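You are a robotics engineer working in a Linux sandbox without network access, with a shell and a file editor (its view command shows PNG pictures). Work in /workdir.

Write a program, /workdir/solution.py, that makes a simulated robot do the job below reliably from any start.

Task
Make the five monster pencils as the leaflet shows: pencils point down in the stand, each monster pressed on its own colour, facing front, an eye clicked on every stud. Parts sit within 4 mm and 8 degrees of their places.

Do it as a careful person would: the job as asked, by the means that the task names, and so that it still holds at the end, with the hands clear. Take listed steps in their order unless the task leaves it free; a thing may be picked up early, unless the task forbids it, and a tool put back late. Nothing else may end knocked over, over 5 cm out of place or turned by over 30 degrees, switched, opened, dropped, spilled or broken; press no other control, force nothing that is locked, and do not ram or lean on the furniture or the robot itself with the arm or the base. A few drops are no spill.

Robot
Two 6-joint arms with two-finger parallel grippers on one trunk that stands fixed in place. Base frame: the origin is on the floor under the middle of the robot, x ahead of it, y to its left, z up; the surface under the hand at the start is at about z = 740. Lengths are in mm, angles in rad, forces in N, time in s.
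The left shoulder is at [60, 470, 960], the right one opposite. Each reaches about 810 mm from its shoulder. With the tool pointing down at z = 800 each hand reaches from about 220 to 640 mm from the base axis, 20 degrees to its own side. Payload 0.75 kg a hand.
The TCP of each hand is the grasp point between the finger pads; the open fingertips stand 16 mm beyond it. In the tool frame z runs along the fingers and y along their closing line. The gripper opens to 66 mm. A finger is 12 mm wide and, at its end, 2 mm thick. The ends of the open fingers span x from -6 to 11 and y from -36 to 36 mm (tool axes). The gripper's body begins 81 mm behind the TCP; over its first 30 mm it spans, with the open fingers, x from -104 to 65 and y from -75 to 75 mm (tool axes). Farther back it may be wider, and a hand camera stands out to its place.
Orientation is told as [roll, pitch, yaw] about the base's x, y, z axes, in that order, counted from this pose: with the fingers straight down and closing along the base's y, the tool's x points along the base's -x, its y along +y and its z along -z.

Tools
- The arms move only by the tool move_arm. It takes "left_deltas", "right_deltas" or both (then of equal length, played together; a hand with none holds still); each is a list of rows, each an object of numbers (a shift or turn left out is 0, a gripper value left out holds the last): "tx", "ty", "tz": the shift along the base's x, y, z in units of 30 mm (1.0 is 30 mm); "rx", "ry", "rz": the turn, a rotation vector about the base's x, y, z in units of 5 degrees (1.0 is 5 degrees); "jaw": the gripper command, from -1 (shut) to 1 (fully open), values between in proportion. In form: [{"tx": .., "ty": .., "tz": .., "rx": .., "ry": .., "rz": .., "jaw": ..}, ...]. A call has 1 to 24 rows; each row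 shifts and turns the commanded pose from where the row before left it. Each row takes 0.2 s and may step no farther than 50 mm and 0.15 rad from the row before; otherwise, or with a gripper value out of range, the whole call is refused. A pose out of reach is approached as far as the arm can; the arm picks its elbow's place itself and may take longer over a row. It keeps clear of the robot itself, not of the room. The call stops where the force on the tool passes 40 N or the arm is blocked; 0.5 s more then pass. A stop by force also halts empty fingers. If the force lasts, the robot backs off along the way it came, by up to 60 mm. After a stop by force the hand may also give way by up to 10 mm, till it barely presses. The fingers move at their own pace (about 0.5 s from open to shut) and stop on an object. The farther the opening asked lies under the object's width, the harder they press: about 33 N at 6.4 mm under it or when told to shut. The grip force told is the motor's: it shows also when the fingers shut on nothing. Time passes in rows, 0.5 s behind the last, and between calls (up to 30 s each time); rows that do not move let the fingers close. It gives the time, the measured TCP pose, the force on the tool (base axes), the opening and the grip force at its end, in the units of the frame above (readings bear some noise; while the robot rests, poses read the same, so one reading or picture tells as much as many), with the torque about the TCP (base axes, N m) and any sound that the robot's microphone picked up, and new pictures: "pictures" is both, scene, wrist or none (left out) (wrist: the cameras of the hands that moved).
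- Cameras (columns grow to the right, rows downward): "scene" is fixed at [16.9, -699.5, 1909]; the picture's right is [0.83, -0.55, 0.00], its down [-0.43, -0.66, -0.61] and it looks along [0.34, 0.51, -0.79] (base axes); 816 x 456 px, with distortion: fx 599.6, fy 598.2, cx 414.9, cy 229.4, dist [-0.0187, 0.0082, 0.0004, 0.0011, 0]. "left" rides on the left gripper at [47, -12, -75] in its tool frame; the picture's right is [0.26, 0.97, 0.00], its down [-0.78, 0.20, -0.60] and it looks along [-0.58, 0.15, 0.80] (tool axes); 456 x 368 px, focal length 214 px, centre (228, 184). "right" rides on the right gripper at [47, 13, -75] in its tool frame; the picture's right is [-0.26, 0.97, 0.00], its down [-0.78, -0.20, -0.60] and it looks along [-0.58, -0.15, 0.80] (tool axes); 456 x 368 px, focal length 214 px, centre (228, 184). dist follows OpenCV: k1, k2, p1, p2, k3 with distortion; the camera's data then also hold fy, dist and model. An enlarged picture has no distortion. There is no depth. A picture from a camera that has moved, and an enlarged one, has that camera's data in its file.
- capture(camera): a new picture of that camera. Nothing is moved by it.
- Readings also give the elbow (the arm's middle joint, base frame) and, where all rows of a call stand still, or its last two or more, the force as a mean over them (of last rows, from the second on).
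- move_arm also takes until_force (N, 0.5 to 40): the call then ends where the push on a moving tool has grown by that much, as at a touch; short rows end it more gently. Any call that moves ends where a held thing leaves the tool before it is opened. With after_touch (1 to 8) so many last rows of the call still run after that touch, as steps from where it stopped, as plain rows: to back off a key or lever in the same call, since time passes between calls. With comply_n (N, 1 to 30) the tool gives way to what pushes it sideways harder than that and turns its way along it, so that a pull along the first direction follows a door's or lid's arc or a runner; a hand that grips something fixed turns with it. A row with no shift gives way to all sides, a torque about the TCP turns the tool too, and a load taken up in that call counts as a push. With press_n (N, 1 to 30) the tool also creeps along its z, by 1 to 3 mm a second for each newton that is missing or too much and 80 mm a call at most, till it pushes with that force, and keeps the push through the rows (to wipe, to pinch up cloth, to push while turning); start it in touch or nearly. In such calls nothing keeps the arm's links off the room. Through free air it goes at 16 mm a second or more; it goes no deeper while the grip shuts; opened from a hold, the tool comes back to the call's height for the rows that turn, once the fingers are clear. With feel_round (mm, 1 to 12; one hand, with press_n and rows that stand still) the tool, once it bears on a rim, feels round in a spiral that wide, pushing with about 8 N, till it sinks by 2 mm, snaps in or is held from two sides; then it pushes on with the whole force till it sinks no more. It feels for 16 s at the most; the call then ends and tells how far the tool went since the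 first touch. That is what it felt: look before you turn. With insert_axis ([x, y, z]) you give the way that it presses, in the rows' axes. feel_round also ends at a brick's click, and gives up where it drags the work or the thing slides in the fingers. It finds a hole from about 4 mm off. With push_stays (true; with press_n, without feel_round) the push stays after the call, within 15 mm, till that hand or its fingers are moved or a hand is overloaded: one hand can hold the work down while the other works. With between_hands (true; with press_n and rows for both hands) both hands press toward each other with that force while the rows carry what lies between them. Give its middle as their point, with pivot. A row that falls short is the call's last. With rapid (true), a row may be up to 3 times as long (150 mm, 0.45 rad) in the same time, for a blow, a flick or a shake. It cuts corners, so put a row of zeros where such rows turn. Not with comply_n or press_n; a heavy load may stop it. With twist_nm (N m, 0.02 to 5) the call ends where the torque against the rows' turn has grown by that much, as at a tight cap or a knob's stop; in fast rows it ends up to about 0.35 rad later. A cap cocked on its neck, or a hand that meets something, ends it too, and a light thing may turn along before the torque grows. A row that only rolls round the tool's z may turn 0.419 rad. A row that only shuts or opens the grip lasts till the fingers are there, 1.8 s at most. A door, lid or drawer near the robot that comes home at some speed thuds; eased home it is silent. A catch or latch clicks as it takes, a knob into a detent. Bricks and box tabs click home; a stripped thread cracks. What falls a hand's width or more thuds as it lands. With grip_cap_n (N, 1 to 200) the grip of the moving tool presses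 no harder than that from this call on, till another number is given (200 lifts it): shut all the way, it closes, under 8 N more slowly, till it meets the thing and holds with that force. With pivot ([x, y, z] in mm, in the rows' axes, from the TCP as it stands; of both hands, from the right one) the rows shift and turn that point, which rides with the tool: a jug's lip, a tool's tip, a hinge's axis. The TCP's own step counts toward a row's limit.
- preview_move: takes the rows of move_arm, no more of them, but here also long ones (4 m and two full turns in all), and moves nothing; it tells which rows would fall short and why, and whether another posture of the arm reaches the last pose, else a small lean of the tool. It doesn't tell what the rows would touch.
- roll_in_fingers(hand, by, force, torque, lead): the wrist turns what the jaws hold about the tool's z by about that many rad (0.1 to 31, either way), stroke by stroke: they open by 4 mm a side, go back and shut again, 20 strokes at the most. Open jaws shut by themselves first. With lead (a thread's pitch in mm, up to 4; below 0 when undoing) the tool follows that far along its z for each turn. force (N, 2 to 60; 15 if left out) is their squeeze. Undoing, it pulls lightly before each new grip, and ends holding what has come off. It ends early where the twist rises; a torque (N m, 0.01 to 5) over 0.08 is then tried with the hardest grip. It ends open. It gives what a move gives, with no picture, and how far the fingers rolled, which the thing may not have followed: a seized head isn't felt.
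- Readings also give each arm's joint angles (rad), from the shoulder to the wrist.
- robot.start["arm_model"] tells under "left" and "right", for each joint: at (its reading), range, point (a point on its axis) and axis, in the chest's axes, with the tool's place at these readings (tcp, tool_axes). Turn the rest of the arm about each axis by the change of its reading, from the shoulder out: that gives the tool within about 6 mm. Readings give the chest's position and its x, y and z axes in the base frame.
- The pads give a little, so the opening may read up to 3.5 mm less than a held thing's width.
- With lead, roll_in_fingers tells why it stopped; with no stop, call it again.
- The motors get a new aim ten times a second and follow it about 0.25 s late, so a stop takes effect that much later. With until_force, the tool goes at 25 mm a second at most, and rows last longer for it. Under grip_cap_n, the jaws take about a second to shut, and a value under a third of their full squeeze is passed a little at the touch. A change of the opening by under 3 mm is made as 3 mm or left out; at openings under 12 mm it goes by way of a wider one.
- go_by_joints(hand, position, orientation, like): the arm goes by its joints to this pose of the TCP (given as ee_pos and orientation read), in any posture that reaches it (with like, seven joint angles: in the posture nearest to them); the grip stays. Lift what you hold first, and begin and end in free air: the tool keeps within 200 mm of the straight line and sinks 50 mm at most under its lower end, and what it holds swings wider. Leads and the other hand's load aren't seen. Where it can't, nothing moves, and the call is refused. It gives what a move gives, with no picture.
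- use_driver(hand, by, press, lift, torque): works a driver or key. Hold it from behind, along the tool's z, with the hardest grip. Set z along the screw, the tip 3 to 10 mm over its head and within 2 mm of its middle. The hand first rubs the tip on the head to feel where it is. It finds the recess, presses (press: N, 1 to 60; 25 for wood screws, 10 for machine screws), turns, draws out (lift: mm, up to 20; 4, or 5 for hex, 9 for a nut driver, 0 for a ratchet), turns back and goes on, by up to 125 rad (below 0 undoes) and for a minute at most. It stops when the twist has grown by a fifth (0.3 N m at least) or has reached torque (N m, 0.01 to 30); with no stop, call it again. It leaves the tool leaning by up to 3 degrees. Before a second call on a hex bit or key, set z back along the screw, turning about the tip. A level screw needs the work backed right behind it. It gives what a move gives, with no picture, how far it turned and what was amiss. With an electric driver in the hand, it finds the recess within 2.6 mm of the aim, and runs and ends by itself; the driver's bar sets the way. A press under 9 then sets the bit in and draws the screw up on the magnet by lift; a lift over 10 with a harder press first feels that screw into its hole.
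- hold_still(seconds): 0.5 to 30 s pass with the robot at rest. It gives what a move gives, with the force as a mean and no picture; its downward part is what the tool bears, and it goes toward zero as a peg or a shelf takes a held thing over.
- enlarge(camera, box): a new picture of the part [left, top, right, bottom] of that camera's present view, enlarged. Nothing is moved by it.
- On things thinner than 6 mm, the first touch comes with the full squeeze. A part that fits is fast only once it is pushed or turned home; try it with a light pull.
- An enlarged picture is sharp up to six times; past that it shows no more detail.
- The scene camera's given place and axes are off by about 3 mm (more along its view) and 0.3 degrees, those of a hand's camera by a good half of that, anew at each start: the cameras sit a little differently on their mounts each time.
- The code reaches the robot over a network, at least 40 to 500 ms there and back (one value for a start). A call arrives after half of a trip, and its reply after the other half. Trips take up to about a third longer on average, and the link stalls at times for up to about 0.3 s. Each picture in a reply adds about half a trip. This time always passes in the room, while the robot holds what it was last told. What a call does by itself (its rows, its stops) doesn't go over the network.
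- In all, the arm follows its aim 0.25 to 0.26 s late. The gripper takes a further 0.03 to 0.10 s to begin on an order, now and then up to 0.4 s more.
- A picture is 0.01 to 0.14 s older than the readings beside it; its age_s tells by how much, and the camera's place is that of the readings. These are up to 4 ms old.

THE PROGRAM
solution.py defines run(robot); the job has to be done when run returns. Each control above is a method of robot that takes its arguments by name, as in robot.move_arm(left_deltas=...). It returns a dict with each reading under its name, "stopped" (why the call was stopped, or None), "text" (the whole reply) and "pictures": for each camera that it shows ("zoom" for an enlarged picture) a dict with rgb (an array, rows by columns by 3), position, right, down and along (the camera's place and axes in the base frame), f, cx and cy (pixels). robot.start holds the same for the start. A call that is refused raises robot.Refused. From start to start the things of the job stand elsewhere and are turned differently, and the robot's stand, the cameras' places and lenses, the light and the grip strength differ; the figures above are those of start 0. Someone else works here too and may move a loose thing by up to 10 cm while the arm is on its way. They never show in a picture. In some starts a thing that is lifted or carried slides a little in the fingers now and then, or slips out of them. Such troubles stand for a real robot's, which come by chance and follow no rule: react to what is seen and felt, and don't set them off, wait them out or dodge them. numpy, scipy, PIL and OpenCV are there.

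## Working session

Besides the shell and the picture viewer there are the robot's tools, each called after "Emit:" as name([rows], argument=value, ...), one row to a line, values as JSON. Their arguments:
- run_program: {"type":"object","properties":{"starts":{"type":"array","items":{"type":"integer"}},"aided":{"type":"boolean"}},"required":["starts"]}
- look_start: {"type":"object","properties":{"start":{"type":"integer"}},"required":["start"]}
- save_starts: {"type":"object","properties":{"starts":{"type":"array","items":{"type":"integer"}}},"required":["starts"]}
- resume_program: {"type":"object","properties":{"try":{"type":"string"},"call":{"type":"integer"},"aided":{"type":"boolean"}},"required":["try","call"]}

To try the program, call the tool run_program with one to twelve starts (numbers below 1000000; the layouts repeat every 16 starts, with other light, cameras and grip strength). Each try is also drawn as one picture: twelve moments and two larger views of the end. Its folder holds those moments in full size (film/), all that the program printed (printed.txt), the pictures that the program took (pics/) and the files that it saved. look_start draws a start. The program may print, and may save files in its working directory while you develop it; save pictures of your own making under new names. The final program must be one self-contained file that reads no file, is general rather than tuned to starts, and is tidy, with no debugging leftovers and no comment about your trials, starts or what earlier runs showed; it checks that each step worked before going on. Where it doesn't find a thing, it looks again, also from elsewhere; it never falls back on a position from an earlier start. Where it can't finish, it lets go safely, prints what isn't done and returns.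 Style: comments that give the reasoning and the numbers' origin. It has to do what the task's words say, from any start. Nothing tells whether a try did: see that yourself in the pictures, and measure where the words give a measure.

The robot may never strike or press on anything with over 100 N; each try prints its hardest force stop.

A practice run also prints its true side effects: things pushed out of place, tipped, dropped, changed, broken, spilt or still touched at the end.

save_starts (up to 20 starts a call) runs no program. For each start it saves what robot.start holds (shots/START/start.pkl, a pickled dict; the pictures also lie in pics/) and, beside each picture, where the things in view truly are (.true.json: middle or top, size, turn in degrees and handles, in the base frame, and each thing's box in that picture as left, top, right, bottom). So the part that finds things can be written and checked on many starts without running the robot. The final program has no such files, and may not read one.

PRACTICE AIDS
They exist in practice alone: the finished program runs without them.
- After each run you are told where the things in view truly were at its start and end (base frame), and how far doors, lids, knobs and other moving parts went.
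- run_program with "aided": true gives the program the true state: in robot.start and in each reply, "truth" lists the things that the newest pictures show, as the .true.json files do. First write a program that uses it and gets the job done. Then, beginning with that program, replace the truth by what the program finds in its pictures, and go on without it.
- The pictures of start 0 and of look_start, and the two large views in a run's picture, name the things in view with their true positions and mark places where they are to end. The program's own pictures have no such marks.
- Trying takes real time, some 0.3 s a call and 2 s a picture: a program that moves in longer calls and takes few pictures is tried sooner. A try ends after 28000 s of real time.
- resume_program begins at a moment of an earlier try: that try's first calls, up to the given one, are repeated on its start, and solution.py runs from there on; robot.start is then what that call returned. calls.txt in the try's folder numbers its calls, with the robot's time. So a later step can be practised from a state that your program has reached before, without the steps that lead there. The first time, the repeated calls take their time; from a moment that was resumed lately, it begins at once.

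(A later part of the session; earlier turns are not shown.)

View /tmp/a.png

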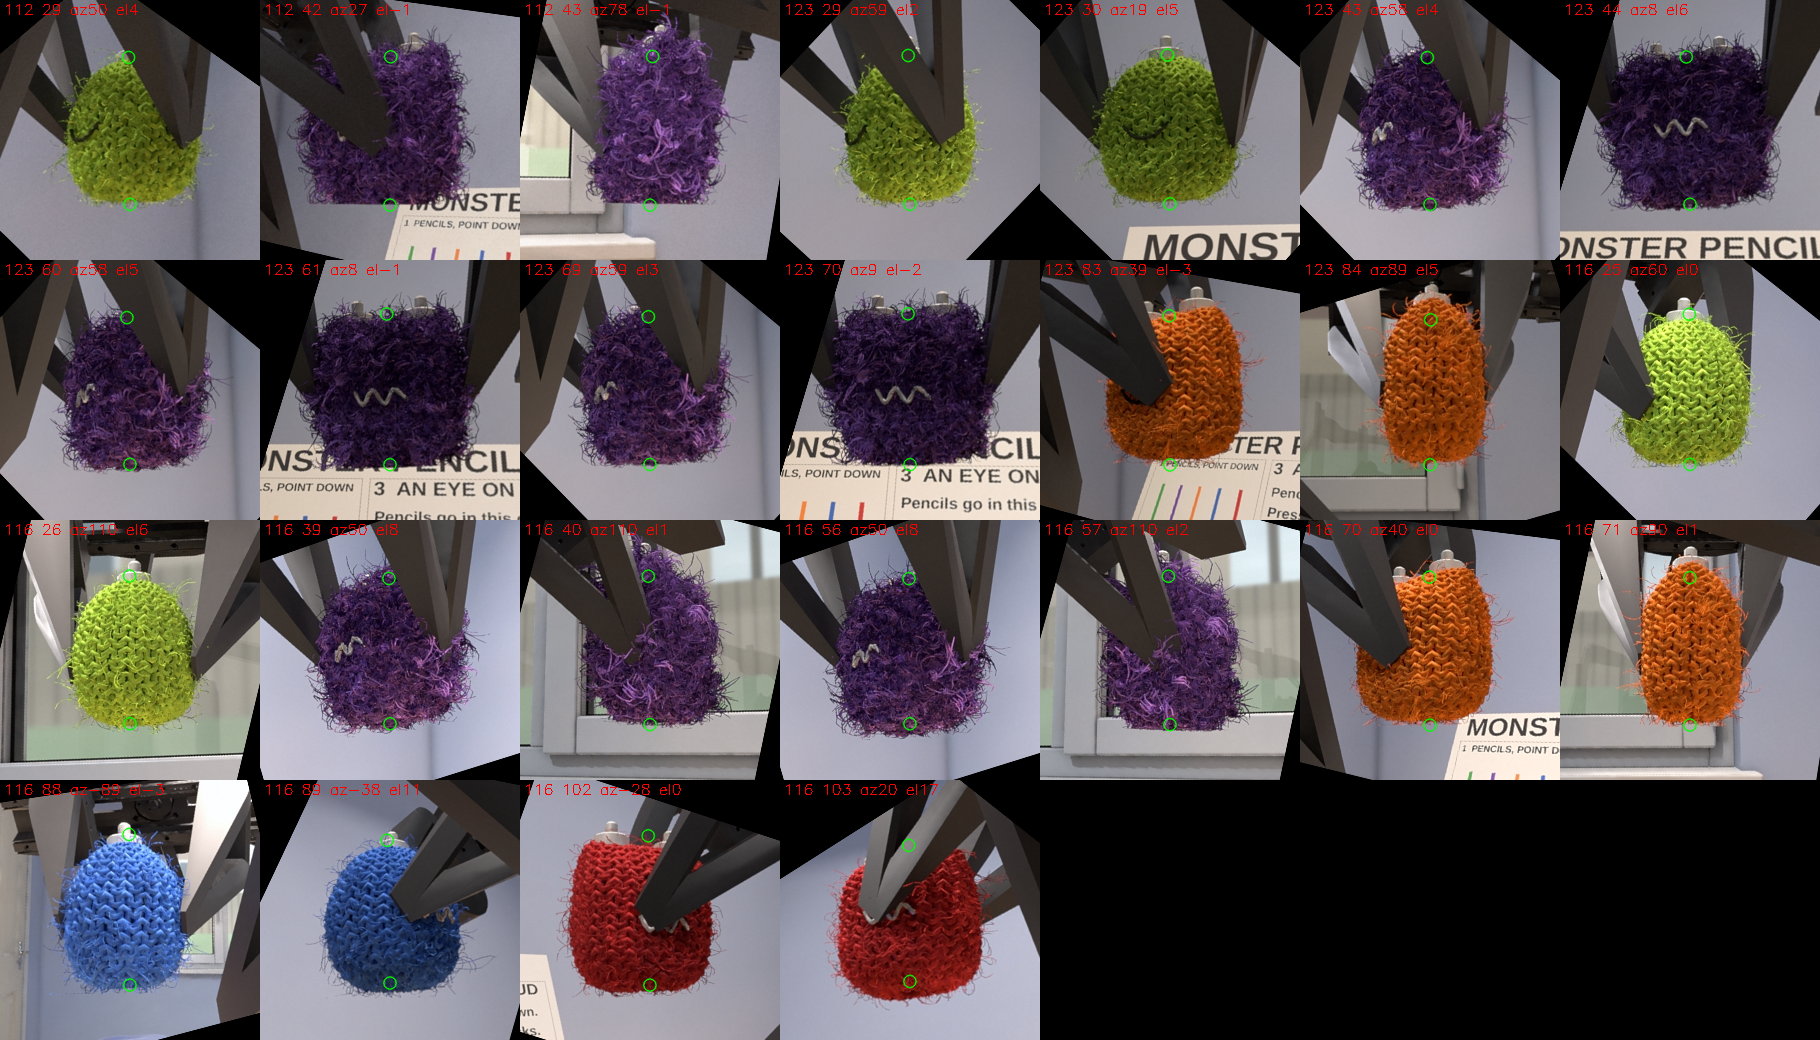

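```bash
cd /workdir && sed -i '/joints allow a turn/d' runs/035_*/o.txt && ls runs | tail -8 && wc -l src/*.py && cat dev/sum.sh && cat src/k_job.py
```

```text
033_start103
033_start107
033_start96
034_start96
035_start112
035_start116
035_start119
035_start123
   103 src/a_geo.py
   505 src/b_arm.py
   107 src/c_cal.py
   165 src/d_see.py
   102 src/e_find.py
   120 src/f_close.py
    76 src/g_world.py
   138 src/h_plan.py
   128 src/i_survey.py
   181 src/j_look.py
   354 src/k_job.py
    84 src/l_run.py
    44 src/s_dev.py
    10 src/t_1.py
    33 src/t_2.py
    17 src/t_3.py
     9 src/t_4.py
    46 src/t_5.py
    18 src/t_6.py
    17 src/t_cal.py
    13 src/t_close.py
  2270 total
# usage: sum.sh run  -> compact trace of monster/eye steps
sed -n '/== press_monster/,$p' /workdir/runs/$1/o.txt | grep "${2:-imprint\|CLICK\|BLOCKED\|TROUBLE\|^== \|hover\|gripped\|readings\|  grip \|monster \[\|>>}" | sed "s/array//g; s/  */ /g; s/('T', (/T/g; s/\[ /[/g; s/ xz.*cost/ cost/" | cut -c1-165
# ---------------------------------------------------------------- taking and putting down

WIDTHS = {'pencil': (3, 10), 'monster': (24, 52), 'eye': (13, 23)}      # the opening on each, least and most


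def check_hold(arm):
    least, most = WIDTHS[arm.held.kind]
    if not least < arm.gap < most:
        raise Missing('the %s is not in the %s hand' % (arm.lose(), arm.name))


def has_slid(arm):
    """Whether the held part sits otherwise than when it was gripped.

    Should this keep happening, the light is the likelier cause; then the touch has to tell.
    """
    check_hold(arm)
    _, alike, unmoved = Imprint(arm, arm.imprint.centre, arm.held.kind).since(arm.imprint)
    return unmoved < max(0.8 * alike, 0.18) and arm.rig.failures < 4


def grasp(arm, part, grip):
    """Come at a part from above, measure it with this hand's camera and grip it."""
    p, R = grip.pose(part.place, part.axes)
    out, part.known = way_out(R), False
    arm.rig.other(arm).park()
    if arm.gap < OPEN - 4:
        arm.fingers(OPEN)
    if part.kind == 'pencil':
        arm.travel(arm.joints(p + LIFT * UP, R), hold=2)
        inspect_pencil(arm.rig.kept(arm.view(arm.picture())), part, part.axes[:, 1])  #dev
        #final inspect_pencil(arm.view(arm.picture()), part, part.axes[:, 1])
    elif part.kind == 'monster':
        top = sight_twice(arm, p + LIFT * out, R, part.place + FLANGE * UP,
                          lambda view, guess, reach: sight_crown(view, part, guess, reach)[0], 12)
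        part.move(top - FLANGE * UP, part.axes)
    else:
        part.move(sight_twice(arm, p + 36 * out, R, part.place, sight_ball, 12), part.axes)
    p, R = grip.pose(part.place, part.axes)
    arm.slide(p + 28 * out, R, jaw=grips_for(part.kind)[2], hold=1)
    arm.settle(grip.at, part.place + 25 * out, R, (1.5, 1.5, 5, 0.04, 0.04, 0.04), 2)
    arm.slide(p + 6 * out, R, step=6, hold=1)
    arm.settle(grip.at, part.place, R, (0.6, 0.6, 1, 0.025, 0.025, 0.025), 6)
    before = part.kind != 'pencil' and Imprint(arm, arm.local(part.place), part.kind)
    was = arm.local(part.place)  #dev
    arm.fingers(0)
    shift, alike = np.zeros(3), 1.
    if before:      # the pads push it a little, or the hand
        arm.imprint = Imprint(arm, before.centre, part.kind)
        shift, alike, _ = arm.imprint.since(before)
        log('   readings say', arm.local(part.place) - was, 'picture', shift)  #dev
        if part.kind == 'eye':
            part.move(arm.where(before.centre + shift), part.axes)
    log('   gripped', part, arm.gap, was - grip.at, arm.local(part.place) - grip.at, gap_to_truth(arm.rig, part))  #dev
    arm.hold(part)
    arm.origin, arm.rig.heard = (part.place, part.axes), ''
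    if part.kind != 'eye':
        arm.grip.at[1] = 0      # the pads have centred it
    check_hold(arm)
    if part.kind == 'eye' and (norm(shift) > 3.5 or alike < 0.2):
        let_go(arm)
        raise Trouble('the eye turned as the fingers closed')


def take(arm, part, grip):
    grasp(arm, part, grip)
    start, R = part.place, arm.pose()[1]
    if part.kind == 'monster':      # it jams on its peg unless it is drawn off upright
        arm.draw(arm.grip.at, UP, 26)
    arm.slide(start + LIFT * UP - R @ arm.grip.at, R, step=8, hold=1)
    check_hold(arm)
    log('   lifted', part.place - start, gap_to_truth(arm.rig, part))  #dev


def let_go(arm, friction=None):
    """Ease off, open, and draw the hand up; by the readings while the fingers are beside the part."""
    at, part = arm.grip.at, arm.held
    if friction is not None:
        arm.relax(at, friction)
    log('   relaxed', part.place, np.degrees(heading(part.axes[:, 0])), arm.force, arm.gap, gap_to_truth(arm.rig, part))  #dev
    arm.lose()
    arm.fingers(min(arm.gap + (7.5 if part.kind == 'eye' else 18), OPEN))
    log('   opened', arm.where(at) - part.place, arm.gap, gap_to_truth(arm.rig, part))  #dev
    if part.kind == 'pencil' and part.placed:
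        arm.retreat(-45 * arm.pose()[1][:, 2])
        return
    out = way_out(arm.pose()[1])
    arm.draw(at, out, 12)
    arm.retreat((28 if part.kind == 'eye' else 55) * out)


def touch_down(arm, point, target, R, free, depth, most, aside):
    """Lower a point of the tool through a target, to `depth` under it or till it bears with `most` N.

    Down to `free` over the target nothing can touch, so the lag there is friction alone; it goes
    lower only once it is within `aside` of the line, and slowly. Gives that friction.
    """
    drift = arm.drift(point)        # allowed for beforehand, so that the wrist can rest on the way down
    start = rotation(-drift * (free + 22)) @ R
    arm.slide(target + (free + 22) * UP - start @ point, start, step=8, hold=1)
    lags, waited = [], 0
    for _ in range(40):
        off, before = arm.where(point) - target, arm.lag(point)
        wait = free < off[2] < free + 3 and norm(off[:2]) > aside and waited < 4
        waited += wait
        sink = 0.1 if wait else 2.5 if -10 < off[2] < free + 9 else 5
        arm.nudge(point, target, rotation(-drift * max(off[2] - sink, 0)) @ R, (aside, aside, 1, 0.025, 0.025, 0.03), sink)
        height, lag = arm.where(point)[2] - target[2], arm.lag(point)
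        if free < height < off[2] - 1 or not lags and height < off[2] - 1:
            lags += [before, lag]
        log('    down', arm.where(point) - target, np.degrees(turn_between(R, arm.pose()[1])), 'lag', arm.lag(point), arm.force)  #dev
        usual = max(lags if lags and height < free + 6 else lags + [17])    # 17 is the most of any posture
        if arm.rig.clicked() or height < -depth or lag > usual + most:
            break
    return max(lags, default=0.)


def press(arm, point, target, R, friction, aside, depth):
    """Press on through a target till a snap is heard: with 26 N at most, and no deeper than `depth`."""
    for _ in range(24):
        if (arm.rig.clicked() or arm.lag(point) > friction + 26 or arm.force[2] > 32
                or arm.where(point)[2] < target[2] - depth):
            break
        if arm.held.kind == 'eye' and has_slid(arm):     # off its pin, it would roll over in the fingers
            break
        arm.nudge(point, target, R, (aside, aside, 1, 0.015, 0.015, 0.015), 4)
        log('    press', arm.where(point) - target, np.degrees(turn_between(R, arm.pose()[1])), 'lag', arm.lag(point), arm.force)  #dev
    log('   CLICK' if arm.rig.clicked() else '   NO CLICK', arm.where(point) - target)  #dev


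def round_about(R, far):
    """Where to aim, one try after the other: at the measured spot, and then `far` to four sides of it."""
    closing = far * unit(R[:, 1] * [1, 1, 0])
    return 0 * closing, np.cross(UP, closing), -np.cross(UP, closing), closing, -closing


def withdraw(arm, point, friction, target, over):
    """Take a part that has not gone in back to `over` the target. It may yet click as the push eases."""
    log('   BLOCKED')  #dev
    arm.relax(point, friction)
    arm.draw(point, UP, target[2] + over - arm.where(point)[2])
    check_hold(arm)


def put_down(arm, place, axes):
    """Set the held part down on the mat and let go of it."""
    part, (p, R) = arm.held, arm.grip.pose(place, axes)
    arm.rig.other(arm).park()
    arm.travel(arm.joints(p + LIFT * UP, R), hold=1)
    check_hold(arm)
    let_go(arm, touch_down(arm, arm.grip.at, place, R, 6, 8, 3, 1.5))
    part.move(place, axes)


def fetch(rig, part, placing):
    """Get a part into a hand that can place it, by way of the mat if need be. Gives the arm."""
    for _ in range(3):
        if part.kind != 'pencil' and not part.known:
            (inspect_eye if part.kind == 'eye' else inspect_monster)(rig, part)
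        arm, grip, stop = choose(rig, part, placing)
        take(arm, part, grip)
        if stop is None:
            return arm
        put_down(arm, *stop)
    raise Trouble('no hand can bring the %s to its place' % part)


def fetch_turned(rig, part, place, turned, extra, solids, rise):
    """Fetch a part that may go to its place with any of the `turned` axes, each at an extra cost.

    Gives the arm, and the axes that suit the grip it got.
    """
    placing = np.min([efforts(rig, part.kind, place, axes, solids, rise) + e for axes, e in zip(turned, extra)], 0)
    arm = fetch(rig, part, placing)
    costs = [effort(arm, arm.grip.only(None), place, axes, solids, grips_for(part.kind)[2], rise)[0] for axes in turned]
    return arm, turned[np.argmin(costs + extra)]


# ---------------------------------------------------------------- the leaflet's steps

def stand_pencil(rig, pencil):
    world, turns = rig.world, np.radians(np.arange(-40, 21, 10))
    rise = PENCIL_LENGTH / 2 - HOLE_DEPTH       # of a standing pencil's middle over its hole
    home = world.hole(pencil.colour) + rise * UP
    arm, axes = fetch_turned(rig, pencil, home, turn(2, turns), np.abs(turns), world.solids([pencil]), 78)
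    arm.travel(arm.joints(*arm.grip.pose(home + 78 * UP, axes)), hold=1)
    for _ in range(2):
        check_hold(arm)
        hole = sight_hole(arm, pencil)
        rig.other(arm).park()
        point, R = arm.grip.at - PENCIL_LENGTH / 2 * arm.grip.axes[:, 2], axes @ arm.grip.axes.T
        friction = touch_down(arm, point, hole, R, 3, HOLE_DEPTH - 9, 7, 1)
        log('   depth', arm.where(point) - hole)  #dev
        if arm.where(point)[2] < hole[2] - 25:      # from there it slides home by itself
            break
        withdraw(arm, point, friction, hole, 24)
    else:
        raise Trouble('the %s does not go into its hole' % pencil)
    check_hold(arm)
    pencil.placed = True
    let_go(arm, friction)
    pencil.move(home, np.eye(3))


def leaning(hole, point):
    """The lean of a pencil whose line passes a point. It rocks about a spot 25 down its hole, by up to 5 degrees."""
    swing = np.cross(UP, unit(point - hole + 25 * UP))
    return rotation(swing * 0.087 / max(norm(swing), 0.087))


def check_pencil(rig, pencil):
    """Its end has to show over its hole."""
    top = rig.world.hole(pencil.colour) + (PENCIL_LENGTH - HOLE_DEPTH) * UP
    seen = sight_top(face(rig, top, (-60, -50, -40), from_above, [pencil]).zoom(top, 36), pencil.colour, top, 20)
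    log('   top', seen.point - top, seen.score, true(rig, 'pencil', pencil.place))  #dev
    if seen.score < 0.22:
        raise Missing('the %s is not seen in its hole' % pencil)
    top = seen.at_height(top[2])
    axes = leaning(rig.world.hole(pencil.colour), top)
    pencil.move(top - PENCIL_LENGTH / 2 * axes[:, 2], axes)
    pencil.checked = True


def press_monster(rig, monster):
    """Press a monster on. Where no arm reaches so, it goes on a little turned and is set right afterward."""
    world, pencil, turns = rig.world, rig.world.pencils[monster.colour], np.radians(np.arange(-20, 21, 10))
    upright = world.hole(pencil.colour) + (PENCIL_LENGTH - HOLE_DEPTH) * UP
    top = pencil.place + PENCIL_LENGTH / 2 * pencil.axes[:, 2]
    arm, axes = fetch_turned(rig, monster, upright, world.front() @ turn(2, turns), turns ** 2 + 0.8 * (turns != 0),
                             world.solids([monster, pencil]), 66)
    p, R = arm.grip.pose(top + (34 - SOCKET) * UP, axes)
    socket = arm.grip.at + SOCKET * arm.grip.axes[:, 2]
    log('   yaw', np.degrees(heading(axes[:, 0])))  #dev
    arm.travel(arm.joints(p + 25 * UP, R), hold=2); peek(rig, arm, socket, monster)  #dev
    try:
        for aside in round_about(R, 2.6):
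            top = sight_twice(arm, p, R, top, lambda view, guess, reach: sight_top(view, pencil.colour, guess, reach), 18)
            log('   hover', top - upright, aside, gap_to_truth(rig, monster), true(rig, 'pencil', pencil.place))  #dev
            if has_slid(arm):
                raise Trouble('the %s has slid in the fingers' % monster)
            friction = touch_down(arm, socket, top + aside, R, 3, 9, 5, 0.5)
            if arm.where(socket)[2] < top[2] - 8:       # the body's underside is 5 over the socket's mouth
                # A leaning pencil would be wedged in its hole, so the push brings it half way upright.
                press(arm, socket, np.r_[(top + upright)[:2] / 2, top[2]] + aside, R, friction, 1.2, 38)
            if not rig.clicked():
                withdraw(arm, socket, friction, top, 12)
            if rig.clicked():
                break
        else:
            raise Trouble('the %s does not click onto its pencil' % monster)
    finally:
        monster.placed = pencil.checked = rig.clicked()
    let_go(arm, friction)


def turn_front(rig, monster):
    """See that a monster sits on its pencil with all its eyes so far, and turn it till it faces front."""
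    world, (grips, liking, _) = rig.world, grips_for('monster')
    for attempt in range(4):
        above = inspect_monster(rig, monster)
        for stud, eye in list(monster.eyes.items()):
            ball = sight_ball(above, eye.place, 7)
            pupil = sight_pupil(above, ball.point + monster.axes @ PUPIL, 6); b = ball.at_height(eye.place[2]) - pupil.at_height(eye.place[2] + PUPIL[2]); log('   has eye', ball.score, pupil.score, np.degrees(heading(b)), norm(b[:2]), true(rig, 'eye', eye.place))  #dev
            if ball.score < 0.2:
                world.eyes.remove(monster.eyes.pop(stud))
                raise Trouble('the %s has lost an eye' % monster)
        askew = abs(wrap(heading(monster.axes[:, 0]) - heading(world.front()[:, 0])))
        if askew < np.radians(3.5 + attempt):       # the leaflet allows 8, and the look is good to 2
            monster.checked = True
            return
        solids = world.solids([monster, world.pencils[monster.colour]])
        # the shut fingers, too, have to pass the eyes
        shut = [effort(arm, grips, monster.place, monster.axes, solids, 34, 0) for arm in rig.arms]
        costs = 2 * liking + shut + sum(efforts(rig, 'monster', monster.place, a, solids) for a in (monster.axes, world.front()))
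        arm, grip = cheapest(rig, monster, costs)
        grasp(arm, monster, grip)
        place, R = monster.place, world.front() @ arm.grip.axes.T
        arm.slide(place - R @ arm.grip.at, R, step=6, hold=1)
        log('    turn', monster.place - place, np.degrees(turn_between(world.front(), monster.axes)), arm.force)  #dev
        arm.settle(arm.grip.at, place, R, (1.5, 1.5, 2, 0.03, 0.03, 0.012), 4)
        let_go(arm)
    raise Trouble('the %s does not stay facing front' % monster)


def seating(rig, monster, stud, beside):
    """The cost of each arm and grip for an eye on a stud, with eyes on the studs `beside` it."""
    solids = rig.world.solids([monster]) + [solid(monster.stud(k) + EYE_HEIGHT * UP, radius=EYE_RADIUS) for k in beside]
    return efforts(rig, 'eye', monster.stud(stud) + EYE_HEIGHT * UP, monster.axes, solids, 32)


def press_eye(rig, monster):
    """Click an eye on a bare stud, with its pupil to the front.

    Two eyes are only 4 apart, too little for a finger: the stud that is easier to get at beside
    an eye is left for last. The eye that suits it best is taken.
    """
    world, bare = rig.world, monster.bare_studs()
    loose = {eye: taking(rig, eye) for eye in world.eyes if not eye.placed}
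    if not loose:
        raise Missing('no loose eye is to be seen')
    if len(bare) == 2:
        fetching = np.minimum(np.min(list(loose.values()), 0), 4 + grips_for('eye')[1])
        bare.sort(key=lambda first: np.min(fetching + seating(rig, monster, 1 - first, [first])))
    stud, placing = bare[0], seating(rig, monster, bare[0], [])
    while True:
        eye = min(loose, key=lambda eye: min(np.min(loose[eye] + placing), 4 + loose[eye].min()) + 8 * eye.doubt)
        if eye.known:
            break
        inspect_eye(rig, eye)
        loose[eye] = taking(rig, eye)
    arm = fetch(rig, eye, placing)

    def sight(view, guess, reach):
        from_crown = monster.stud(stud) - monster.place - FLANGE * UP
        crown, angle = sight_crown(view, monster, guess - from_crown, reach)
        return sight_stud(view, monster.colour, crown.point + turn(2, angle) @ from_crown, 4)

    foot = arm.grip.at - EYE_HEIGHT * arm.grip.axes[:, 2]
    try:
        for aside in round_about(monster.axes @ arm.grip.axes.T, 1.8):
            p, R = arm.grip.pose(monster.stud(stud) + (EYE_HEIGHT + 32) * UP, monster.axes)
            flange = sight_twice(arm, p, R, monster.stud(stud), sight, 16)
            monster.move(monster.place + flange - monster.stud(stud), monster.axes)
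            log('   hover', stud, aside, gap_to_truth(rig, eye), gap_to_truth(rig, monster))  #dev
            if has_slid(arm):
                raise Trouble('the eye has slid in the fingers')
            R = leaning(world.hole(monster.colour), monster.place) @ R      # it clicks only if square to its stud
            friction = touch_down(arm, foot, flange + aside, R, 7, 0, 4, 0.4)
            if arm.where(foot)[2] < flange[2] + 3:      # an eye that bears higher stands on the pin, which is 5 high
                log('   at', gap_to_truth(rig, eye), gap_to_truth(rig, monster))  #dev
                press(arm, foot, flange + aside, R, friction, 0.7, 5)
            if not rig.clicked():
                withdraw(arm, foot, friction, flange, 14)
            if rig.clicked():
                break
        else:
            raise Trouble('the eye does not click onto the %s' % monster)
    finally:
        eye.placed = monster.checked = rig.clicked()
        if eye.placed:
            monster.eyes[stud], monster.finished = eye, False
    let_go(arm, friction)
    ball = sight_ball(arm.zoom(eye.place, 40), eye.place, 12)
    log('   left', ball.point - eye.place, ball.score, gap_to_truth(rig, eye), true(rig, 'monster', monster.place), true(rig, 'eye', eye.place))  #dev
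    monster.move(monster.place + (ball.point - monster.stud(stud)) * [1, 1, 0], monster.axes)
    monster.checked = ball.score > 0.2 and 'pop' not in rig.heard


def check_finished(rig, monster):
    """Pressing the eyes on may have turned it."""
    turn_front(rig, monster)
    monster.finished = True
```

```bash
cd /workdir && cat src/j_look.py src/l_run.py src/s_dev.py
```

```text
# ---------------------------------------------------------------- looking closely

def toward(azimuth, weight=1.):
    """A wish that the line of sight heads this way; 40 degrees off costs `weight`."""
    return lambda sight: weight * (wrap(heading(sight) - azimuth) / 0.7) ** 2


def athwart(line):
    """A wish that it heads across this line: 50 degrees or more from it, and 32 at least."""
    def wish(sight):
        apart = np.abs(np.sin(heading(sight) - heading(line)))
        return np.where(apart > 0.53, 2 * ramp(apart, 0.77, 0.53) ** 2, np.inf)
    return wish


def face(rig, target, rises, wish, parts, heights=()):
    """Bring a free hand's camera to face the target, which lies in these parts. Gives the arm.

    The picture also shows the points at `heights` over the target.
    """
    choices = []
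    for arm in rig.arms:
        other = rig.other(arm)
        if not arm.held:
            busy = other.solids(None if other.held else PARKED)
            hidden_by, keep_off = rig.world.solids(parts) + busy, rig.world.solids() + busy
            choices.append((arm, *vantage(arm, target + np.outer((0, *heights), UP), rises, wish, hidden_by, keep_off)))
    arm, q, cost = min(choices, key=lambda choice: choice[2])
    log('  face', arm.name, target, cost)  #dev
    if q is None:
        raise Trouble('no hand can get a look at %s' % target.round())
    other = rig.other(arm)
    if not other.held:
        other.park()
    arm.travel(q, hold=2, jaw=OPEN)
    return arm


def inspect_pencil(view, pencil, across):
    """Bring a pencil's line up to date, in the plane that it spans with `across`."""
    across = unit(across - pencil.axes[:, 2] * (across @ pencil.axes[:, 2]))
    sheet = Mosaic([view], pencil.place, (115, 45), 1, (pencil.axes[:, 2], across))
    middle, way, score = find_line(sheet, pencil.colour, np.arange(-24, 25, 2.))
    along = (middle - pencil.place) @ way
    log('   pencil line', pencil.axes.T @ (middle - pencil.place), np.degrees(way @ across), score)  #dev
    if score < 0.12:
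        raise Missing('the %s is not where it was' % pencil)
    pencil.move(middle - along * way, rotation(np.cross(pencil.axes[:, 2], way)) @ pencil.axes)


def from_above(sight):
    return 3 + 3 * sight[:, 2]


def inspect_monster(rig, monster):
    """Find a standing monster's pose from two sides: its place by its studs, its turn by its mouth.

    On its pencil it leans by some degrees, which the shaft shows; the mouth would seem turned by that.
    """
    top, colour = monster.place + FLANGE * UP, monster.colour
    own = [monster, *monster.eyes.values(), rig.world.pencils[colour]]
    monster.move(monster.place, turn(2, heading(monster.axes[:, 0])))
    above = face(rig, top, (-70, -62, -54), from_above, own).zoom(top, 50)
    first, angle = sight_crown(above, monster, top, 20, np.radians(np.arange(-90, 90, 4)))
    top = first.at_height(top[2])
    if not monster.placed or abs(angle) < 0.6:
        monster.move(top - FLANGE * UP, turn(2, angle) @ monster.axes)
    observer = face(rig, monster.place, (-36, -28, -20), toward(heading(monster.axes[:, 0])), own, (26, -38))
    front = observer.zoom(monster.place - 5 * UP, 56)
    second, _ = sight_crown(front, monster, top, 9)
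    top, miss = meeting([first, second])
    top, axes = second.nearest(top), np.eye(3)      # the two hands may disagree by some mm
    if monster.placed:
        shaft = sight_shaft(front, colour, top - 68 * UP, 10)
        if shaft.score < 0.2:
            raise Trouble('the %s is not on its pencil' % monster)
        axes = rotation(np.cross(UP, unit(top - shaft.point)))
    place = top - FLANGE * axes[:, 2]
    angle, plain = face_turn(front, colour, place, axes, np.radians(np.arange(-180, 180, 2)))
    log('   monster', place, np.degrees(angle), 'pair', np.degrees(heading(monster.axes[:, 0])), 'scores', first.score, second.score, plain, 'miss', miss, 'lean', np.degrees(axes[:2, 2]), true(rig, 'monster', place))  #dev
    if min(first.score, second.score) < 0.22 or miss > 4 or plain < 0.12 or abs(place[2] - monster.place[2]) > 9:
        raise Trouble('the %s is not as it should be' % monster)
    monster.move(place, turn(2, angle))
    monster.known = True
    return above


def inspect_eye(rig, eye):
    """Find an upright eye's pose by its ball and its pupil, from above."""
    above = face(rig, eye.place, (-75, -67, -59), from_above, [eye]).zoom(eye.place, 36)
    pupil = sight_pupil(above, eye.place + eye.axes @ PUPIL, 12)
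    ball = sight_ball(above, pupil.at_height(eye.place[2] + PUPIL[2]) - PUPIL[2] * UP, 13)
    place = ball.at_height(eye.place[2])
    back = place - pupil.at_height(eye.place[2] + PUPIL[2])
    log('   eye', place, np.degrees(heading(back)), 'scores', ball.score, pupil.score, norm(back[:2]), true(rig, 'eye', place))  #dev
    if ball.score < 0.18 or pupil.score < 0.25:
        rig.world.blanks.append(eye.place)
        raise Missing('the eye is not where it was')
    eye.move(place, turn(2, heading(back)))
    eye.known, eye.doubt = True, 0.


def sight_twice(arm, p, R, guess, sight, reach):
    """Find a point with an arm's own camera: from beside a pose, then from about there, where it stays.

    The arms' errors, up to 7 mm between them, hardly change over so short a way. So what is
    measured like this at taking and again at placing fits together within a millimetre.
    """
    def look(sideways, expected):
        shifts = np.transpose(combinations(np.arange(-54, 37, 6), sideways, (0, -8, -16, -28, -44, -62)))
        q, seen = arm.joints(p + shifts @ R.T, R), (expected - p) @ R - shifts
        steep = -unit(seen - arm.mount[0]) @ R[2]
        cost = (arm.strain(q) + np.abs(shifts) @ [1 / 40, -1 / 30, 1 / 25] + 3 * ramp(steep, 0.5, 0.2) ** 2
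                + 24 * ramp(arm.outlook(seen), 24, -16) ** 2 + 9 * ramp(arm.clearance(q, arm.obstacles()), 14, 2) ** 2)
        best = np.argmin(cost + arm.rig.whim(len(q)))
        log('   look', shifts[best], arm.outlook(seen)[best], steep[best], arm.clearance(q[best], arm.obstacles()), cost[best])  #dev
        arm.travel(q[best], hold=2)
        return sight(arm.zoom(expected, reach + 24), expected, reach), shifts[best, 1]

    first, side = look((60, -60, 50, -50, 40, -40), guess)
    if first.score < 0.3:
        first = max(first, look(np.copysign([60, 50, 40], -side), guess)[0], key=lambda sighting: sighting.score)
    second, _ = look((0,), first.point if first.score > 0.22 else guess)
    point, miss = meeting([first, second])
    log('   twice', point, 'd', point - guess, 'miss', miss, 'scores', first.score, second.score)  #dev
    if miss > 1 or abs(point[2] - guess[2]) > 8 or min(first.score, second.score) < 0.22:
        raise Trouble('the thing at %s is not as expected' % guess.round())
    return point


def sight_hole(arm, pencil):
    """Measure a held pencil and its hole with the other hand's camera. Gives the hole.

    A picture tells exactly how far left or right of the hole the pencil is, wherever its camera
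    truly stands. So a second one, from another side if that can be had, settles the rest.
    """
    rig, hole = arm.rig, arm.rig.world.hole(pencil.colour)
    across, sight = pencil.axes[:, 0], None     # the pads keep the pencil in the plane between them
    for _ in range(2):
        try:
            observer = face(rig, hole + 55 * UP, (-35, -25), athwart(across), [pencil], (-55, 40, 80))
        except Trouble:
            if sight is None:
                raise
            break
        view = rig.kept(observer.view(observer.picture()))  #dev
        #final view = observer.view(observer.picture())
        inspect_pencil(view, pencil, across)
        arm.hold(pencil)
        top = Mosaic([view], hole, 22, 0.5)
        seen, score = top.best(top.blur(1 - top.ring(top.grey, 0, 5.4) / (top.ring(top.grey, 7.2, 10) + 1), 0.7) * (norm(top.at, axis=2) < 12))
        log('   hole', seen - hole, score)  #dev
        if score < 0.2:
            raise Missing('the hole for the %s is not where it was' % pencil)
        normal = np.cross(UP, seen - view.place)
        hole = seen if sight is None else hole + across * ((seen - hole) @ normal) / (across @ normal)
        across = sight = unit(np.cross(normal, UP))
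        if arm.clearance(arm.q, observer.solids())[0] < 0: log('   OVERLAP')  #dev
    log('   pencil in grip', arm.grip.at, np.degrees(arm.grip.axes[1, 2]), hole - rig.world.hole(pencil.colour))  #dev
    return hole


class Imprint(Patch):
    """The fine grain of a part between the fingers, in the tool's axes: it shows whether the part slides."""

    def __init__(self, arm, at, kind):
        half = 14 if kind == 'eye' else 24
        super().__init__(View(arm.enlarged(at, half + 6), *arm.mount, arm.balance), at, half, half / 80)
        shade = np.log(self.grey + 20)
        grain = self.blur(shade, 0.8 * self.step) - self.blur(shade, 2.5 * self.step)
        self.grain = grain / (np.sqrt(self.blur(grain ** 2, 6 * self.step)) + 0.005)       # alike in sun and shade
        with open('imprints.pkl', 'ab') as f: pickle.dump((arm.rig.calls, kind, self.rgb.astype(np.uint8)), f)  #dev

    def since(self, earlier):
        """How far the part has moved across the line of sight; how alike it looks there, and where it was."""
        match = cv2.matchTemplate(self.grain, earlier.grain[40:-40, 40:-40], cv2.TM_CCOEFF_NORMED)
        _, alike, _, corner = cv2.minMaxLoc(match)
        log('   imprint', (np.array(corner) - 40) * self.step, alike, match[36:45, 36:45].max())  #dev
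        return (np.array(corner) - 40) * self.step @ self.directions, alike, match[36:45, 36:45].max()


# ---------------------------------------------------------------- the whole job

def undone(world):
    """What is left to do, in the leaflet's order: the step, its part and words for it."""
    pencils, monsters = world.pencils.values(), world.monsters.values()
    return ([(check_pencil, p, 'may not stand in its hole') if p.placed else (stand_pencil, p, 'is not in the stand')
             for p in pencils if not p.checked]
            + [(turn_front, m, 'may not face front') if m.placed else (press_monster, m, 'is not on its pencil')
               for m in monsters if not m.checked]
            + [(press_eye, m, 'lacks an eye') for m in monsters for _ in m.bare_studs()]
            + [(check_finished, m, 'has not had its last check') for m in monsters if not m.finished])


def back_off(arm):
    """From wherever a step ended, get the hand up into free air, leaving what is already placed."""
    if arm.held and arm.held.placed:
        let_go(arm)
    elif arm.clearance(arm.q, arm.obstacles())[0] < 12:
        if not arm.held:
            arm.fingers(min(arm.gap + 6, OPEN))
        arm.draw(np.zeros(3), UP if arm.held else way_out(arm.pose()[1]), 45)


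def empty(arm):
    """Put a pencil back where it lay, and anything else on the mat, well away from the stand."""
    world, part = arm.rig.world, arm.held
    if part:
        def cost(stop):
            place, axes = stop
            return (effort(arm, arm.grip.only(None), place + 3 * UP, axes, world.solids([part]), arm.gap + 12)[0]
                    + (place - world.holes[2]) @ world.front()[:, 0] / 50)

        put_down(arm, *(arm.origin if part.kind == 'pencil' else min(stops(world, part), key=cost)))


def recover(rig, missing):
    """After trouble: get clear and empty the hands. If a thing is missing or the trouble recurs, look all over."""
    for action, arm in itertools.product((back_off, empty), rig.arms):
        action(arm)
    if rig.world.surveyed and (missing or rig.failures % 2 == 0):
        survey_again(rig)


def finish(rig):
    """Leave the hands empty and drawn back, as far as that can be done."""
    for arm in rig.arms:
        for action in back_off, empty, Arm.park:
            try:
                action(arm)
            except Trouble as trouble:
                print('While finishing:', trouble)


def work(rig):
    troubles = []
    while rig.failures < 9 and len(troubles) < 40 and undone(rig.world):
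        try:
            if rig.failures:
                recover(rig, isinstance(troubles[-1], Missing))
            if not rig.world.surveyed:
                first_survey(rig)
            step, part, _ = undone(rig.world)[0]
            rig.tag = '%s %s' % (step.__name__[6:], part.colour); checkpoint(rig, '%d' % rig.calls); log('==', step.__name__, part, 'time', rig.time)  #dev
            step(rig, part)
            rig.failures = 0
        except Trouble as trouble:
            print('Trouble:', trouble)
            log('TROUBLE', trouble, rig.calls)  #dev
            rig.failures += 1
            troubles.append(trouble)
            if rig.failures > 3 or len(troubles) > 6 or rig.time > 3700: break  #dev
        except Exception:  #dev
            import traceback; log(traceback.format_exc()); print('CRASH'); return  #dev
    finish(rig)
    for _, part, words in undone(rig.world):
        log('Not done: the %s %s.' % (part, words))  #dev
        #final print('Not done: the %s %s.' % (part, words))


def run(robot):
    work(restore(robot, BLOB) if robot.start['time'] > 1 else Rig(robot, World()))  #dev
    #final work(Rig(robot, World()))


def checkpoint(rig, name):  #dev
    robot, rig.robot = rig.robot, None  #dev
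    import io  #dev
    class P(pickle.Pickler):  #dev
        def persistent_id(s, o): return o.__name__ if isinstance(o, type) and o in (Rig, Arm, World, Part, Grip) else None  #dev
    def flat(o):  #dev
        return dict(o.__dict__)  #dev
    parts = rig.world.parts(); W = flat(rig.world)  #dev
    for k in ('pencils', 'monsters', 'eyes'): W.pop(k)  #dev
    A = [{**flat(a), 'rig': None, 'held': parts.index(a.held) if a.held else None, 'grip': a.grip and tuple(a.grip), 'imprint': None} for a in rig.arms]  #dev
    pickle.dump((rig.calls, W, [{**flat(p), 'eyes': {k: parts.index(e) for k, e in p.eyes.items()}} for p in parts], A, getattr(rig, 'memo', {})), open('ck_%s.pkl' % name, 'wb')); rig.robot = robot  #dev
    log('CHECKPOINT', name, rig.calls)  #dev
def restore(robot, blob):  #dev
    import base64  #dev
    calls, W, P, A, memo = pickle.loads(base64.b64decode(blob)); w = World(); w.__dict__.update(W); parts = []  #dev
    for d in P:  #dev
        p = Part.__new__(Part); p.__dict__.update(d); parts.append(p)  #dev
        if p.kind == 'eye': w.eyes.append(p)  #dev
        else: getattr(w, p.kind + 's')[p.colour] = p  #dev
    for p in parts: p.eyes = {k: parts[i] for k, i in getattr(p, 'eyes', {}).items()}; p.doubt = getattr(p, 'doubt', 0.); p.known = getattr(p, 'known', False); p.finished = getattr(p, 'finished', False); p.checked = getattr(p, 'checked', p.placed)  #dev
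    w.surveyed = True  #dev
    rig = Rig.__new__(Rig); rig.robot, rig.world, rig.calls, rig.truth, rig.nviews, rig.tag, rig.memo, rig.heard = robot, w, calls, robot.start.get('truth'), 0, '', memo, ''  #dev
    rig.time = rig.failures = 0  #dev
    rig.arms = tuple(Arm.__new__(Arm) for a in A)  #dev
    for a, d in zip(rig.arms, A): a.__dict__.update(d); a.rig = rig; a.held = None if d['held'] is None else parts[d['held']]; a.grip = d['grip'] and Grip(*d['grip'])  #dev
    return rig  #dev
def true(rig, kind, p):  #dev
    T = [t for t in rig.truth or [] if t['name'].endswith(kind)]  #dev
    if not T: return None  #dev
    t = min(T, key=lambda t: norm(np.array(t['centre']) - p)); return t['centre'], t['yaw'] + 90, t['tilt']  #dev
def gap_to_truth(rig, part):  #dev
    t = true(rig, part.kind, part.place)  #dev
    return t and norm(part.place - t[0]) < 30 and ('T', part.place - t[0], round(np.degrees(heading(part.axes[:, 0])) - t[1]), t[2])  #dev

def peek(rig, arm, socket, monster):  #dev
    try:  #dev
        pt, line = arm.where(socket), np.array([1., 1, 0])  #dev
        for k in range(2):  #dev
            ob = face(rig, pt, (-4, 4, 12), athwart(line) if k else lambda s: 0 * s[:, 0], [monster], (50,))  #dev
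            tag, rig.tag = rig.tag, 'peek ' + monster.colour; v = ob.zoom(pt + 24 * UP, 42); rig.tag = tag  #dev
            pickle.dump((monster.colour, arm.where(socket), monster.place, monster.axes, arm.pose(), v.__dict__), open('peeks.pkl', 'ab'))  #dev
            line = pt - v.place  #dev
    except Trouble as t: log('   peek', t)  #dev
    rig.other(arm).park()  #dev
```

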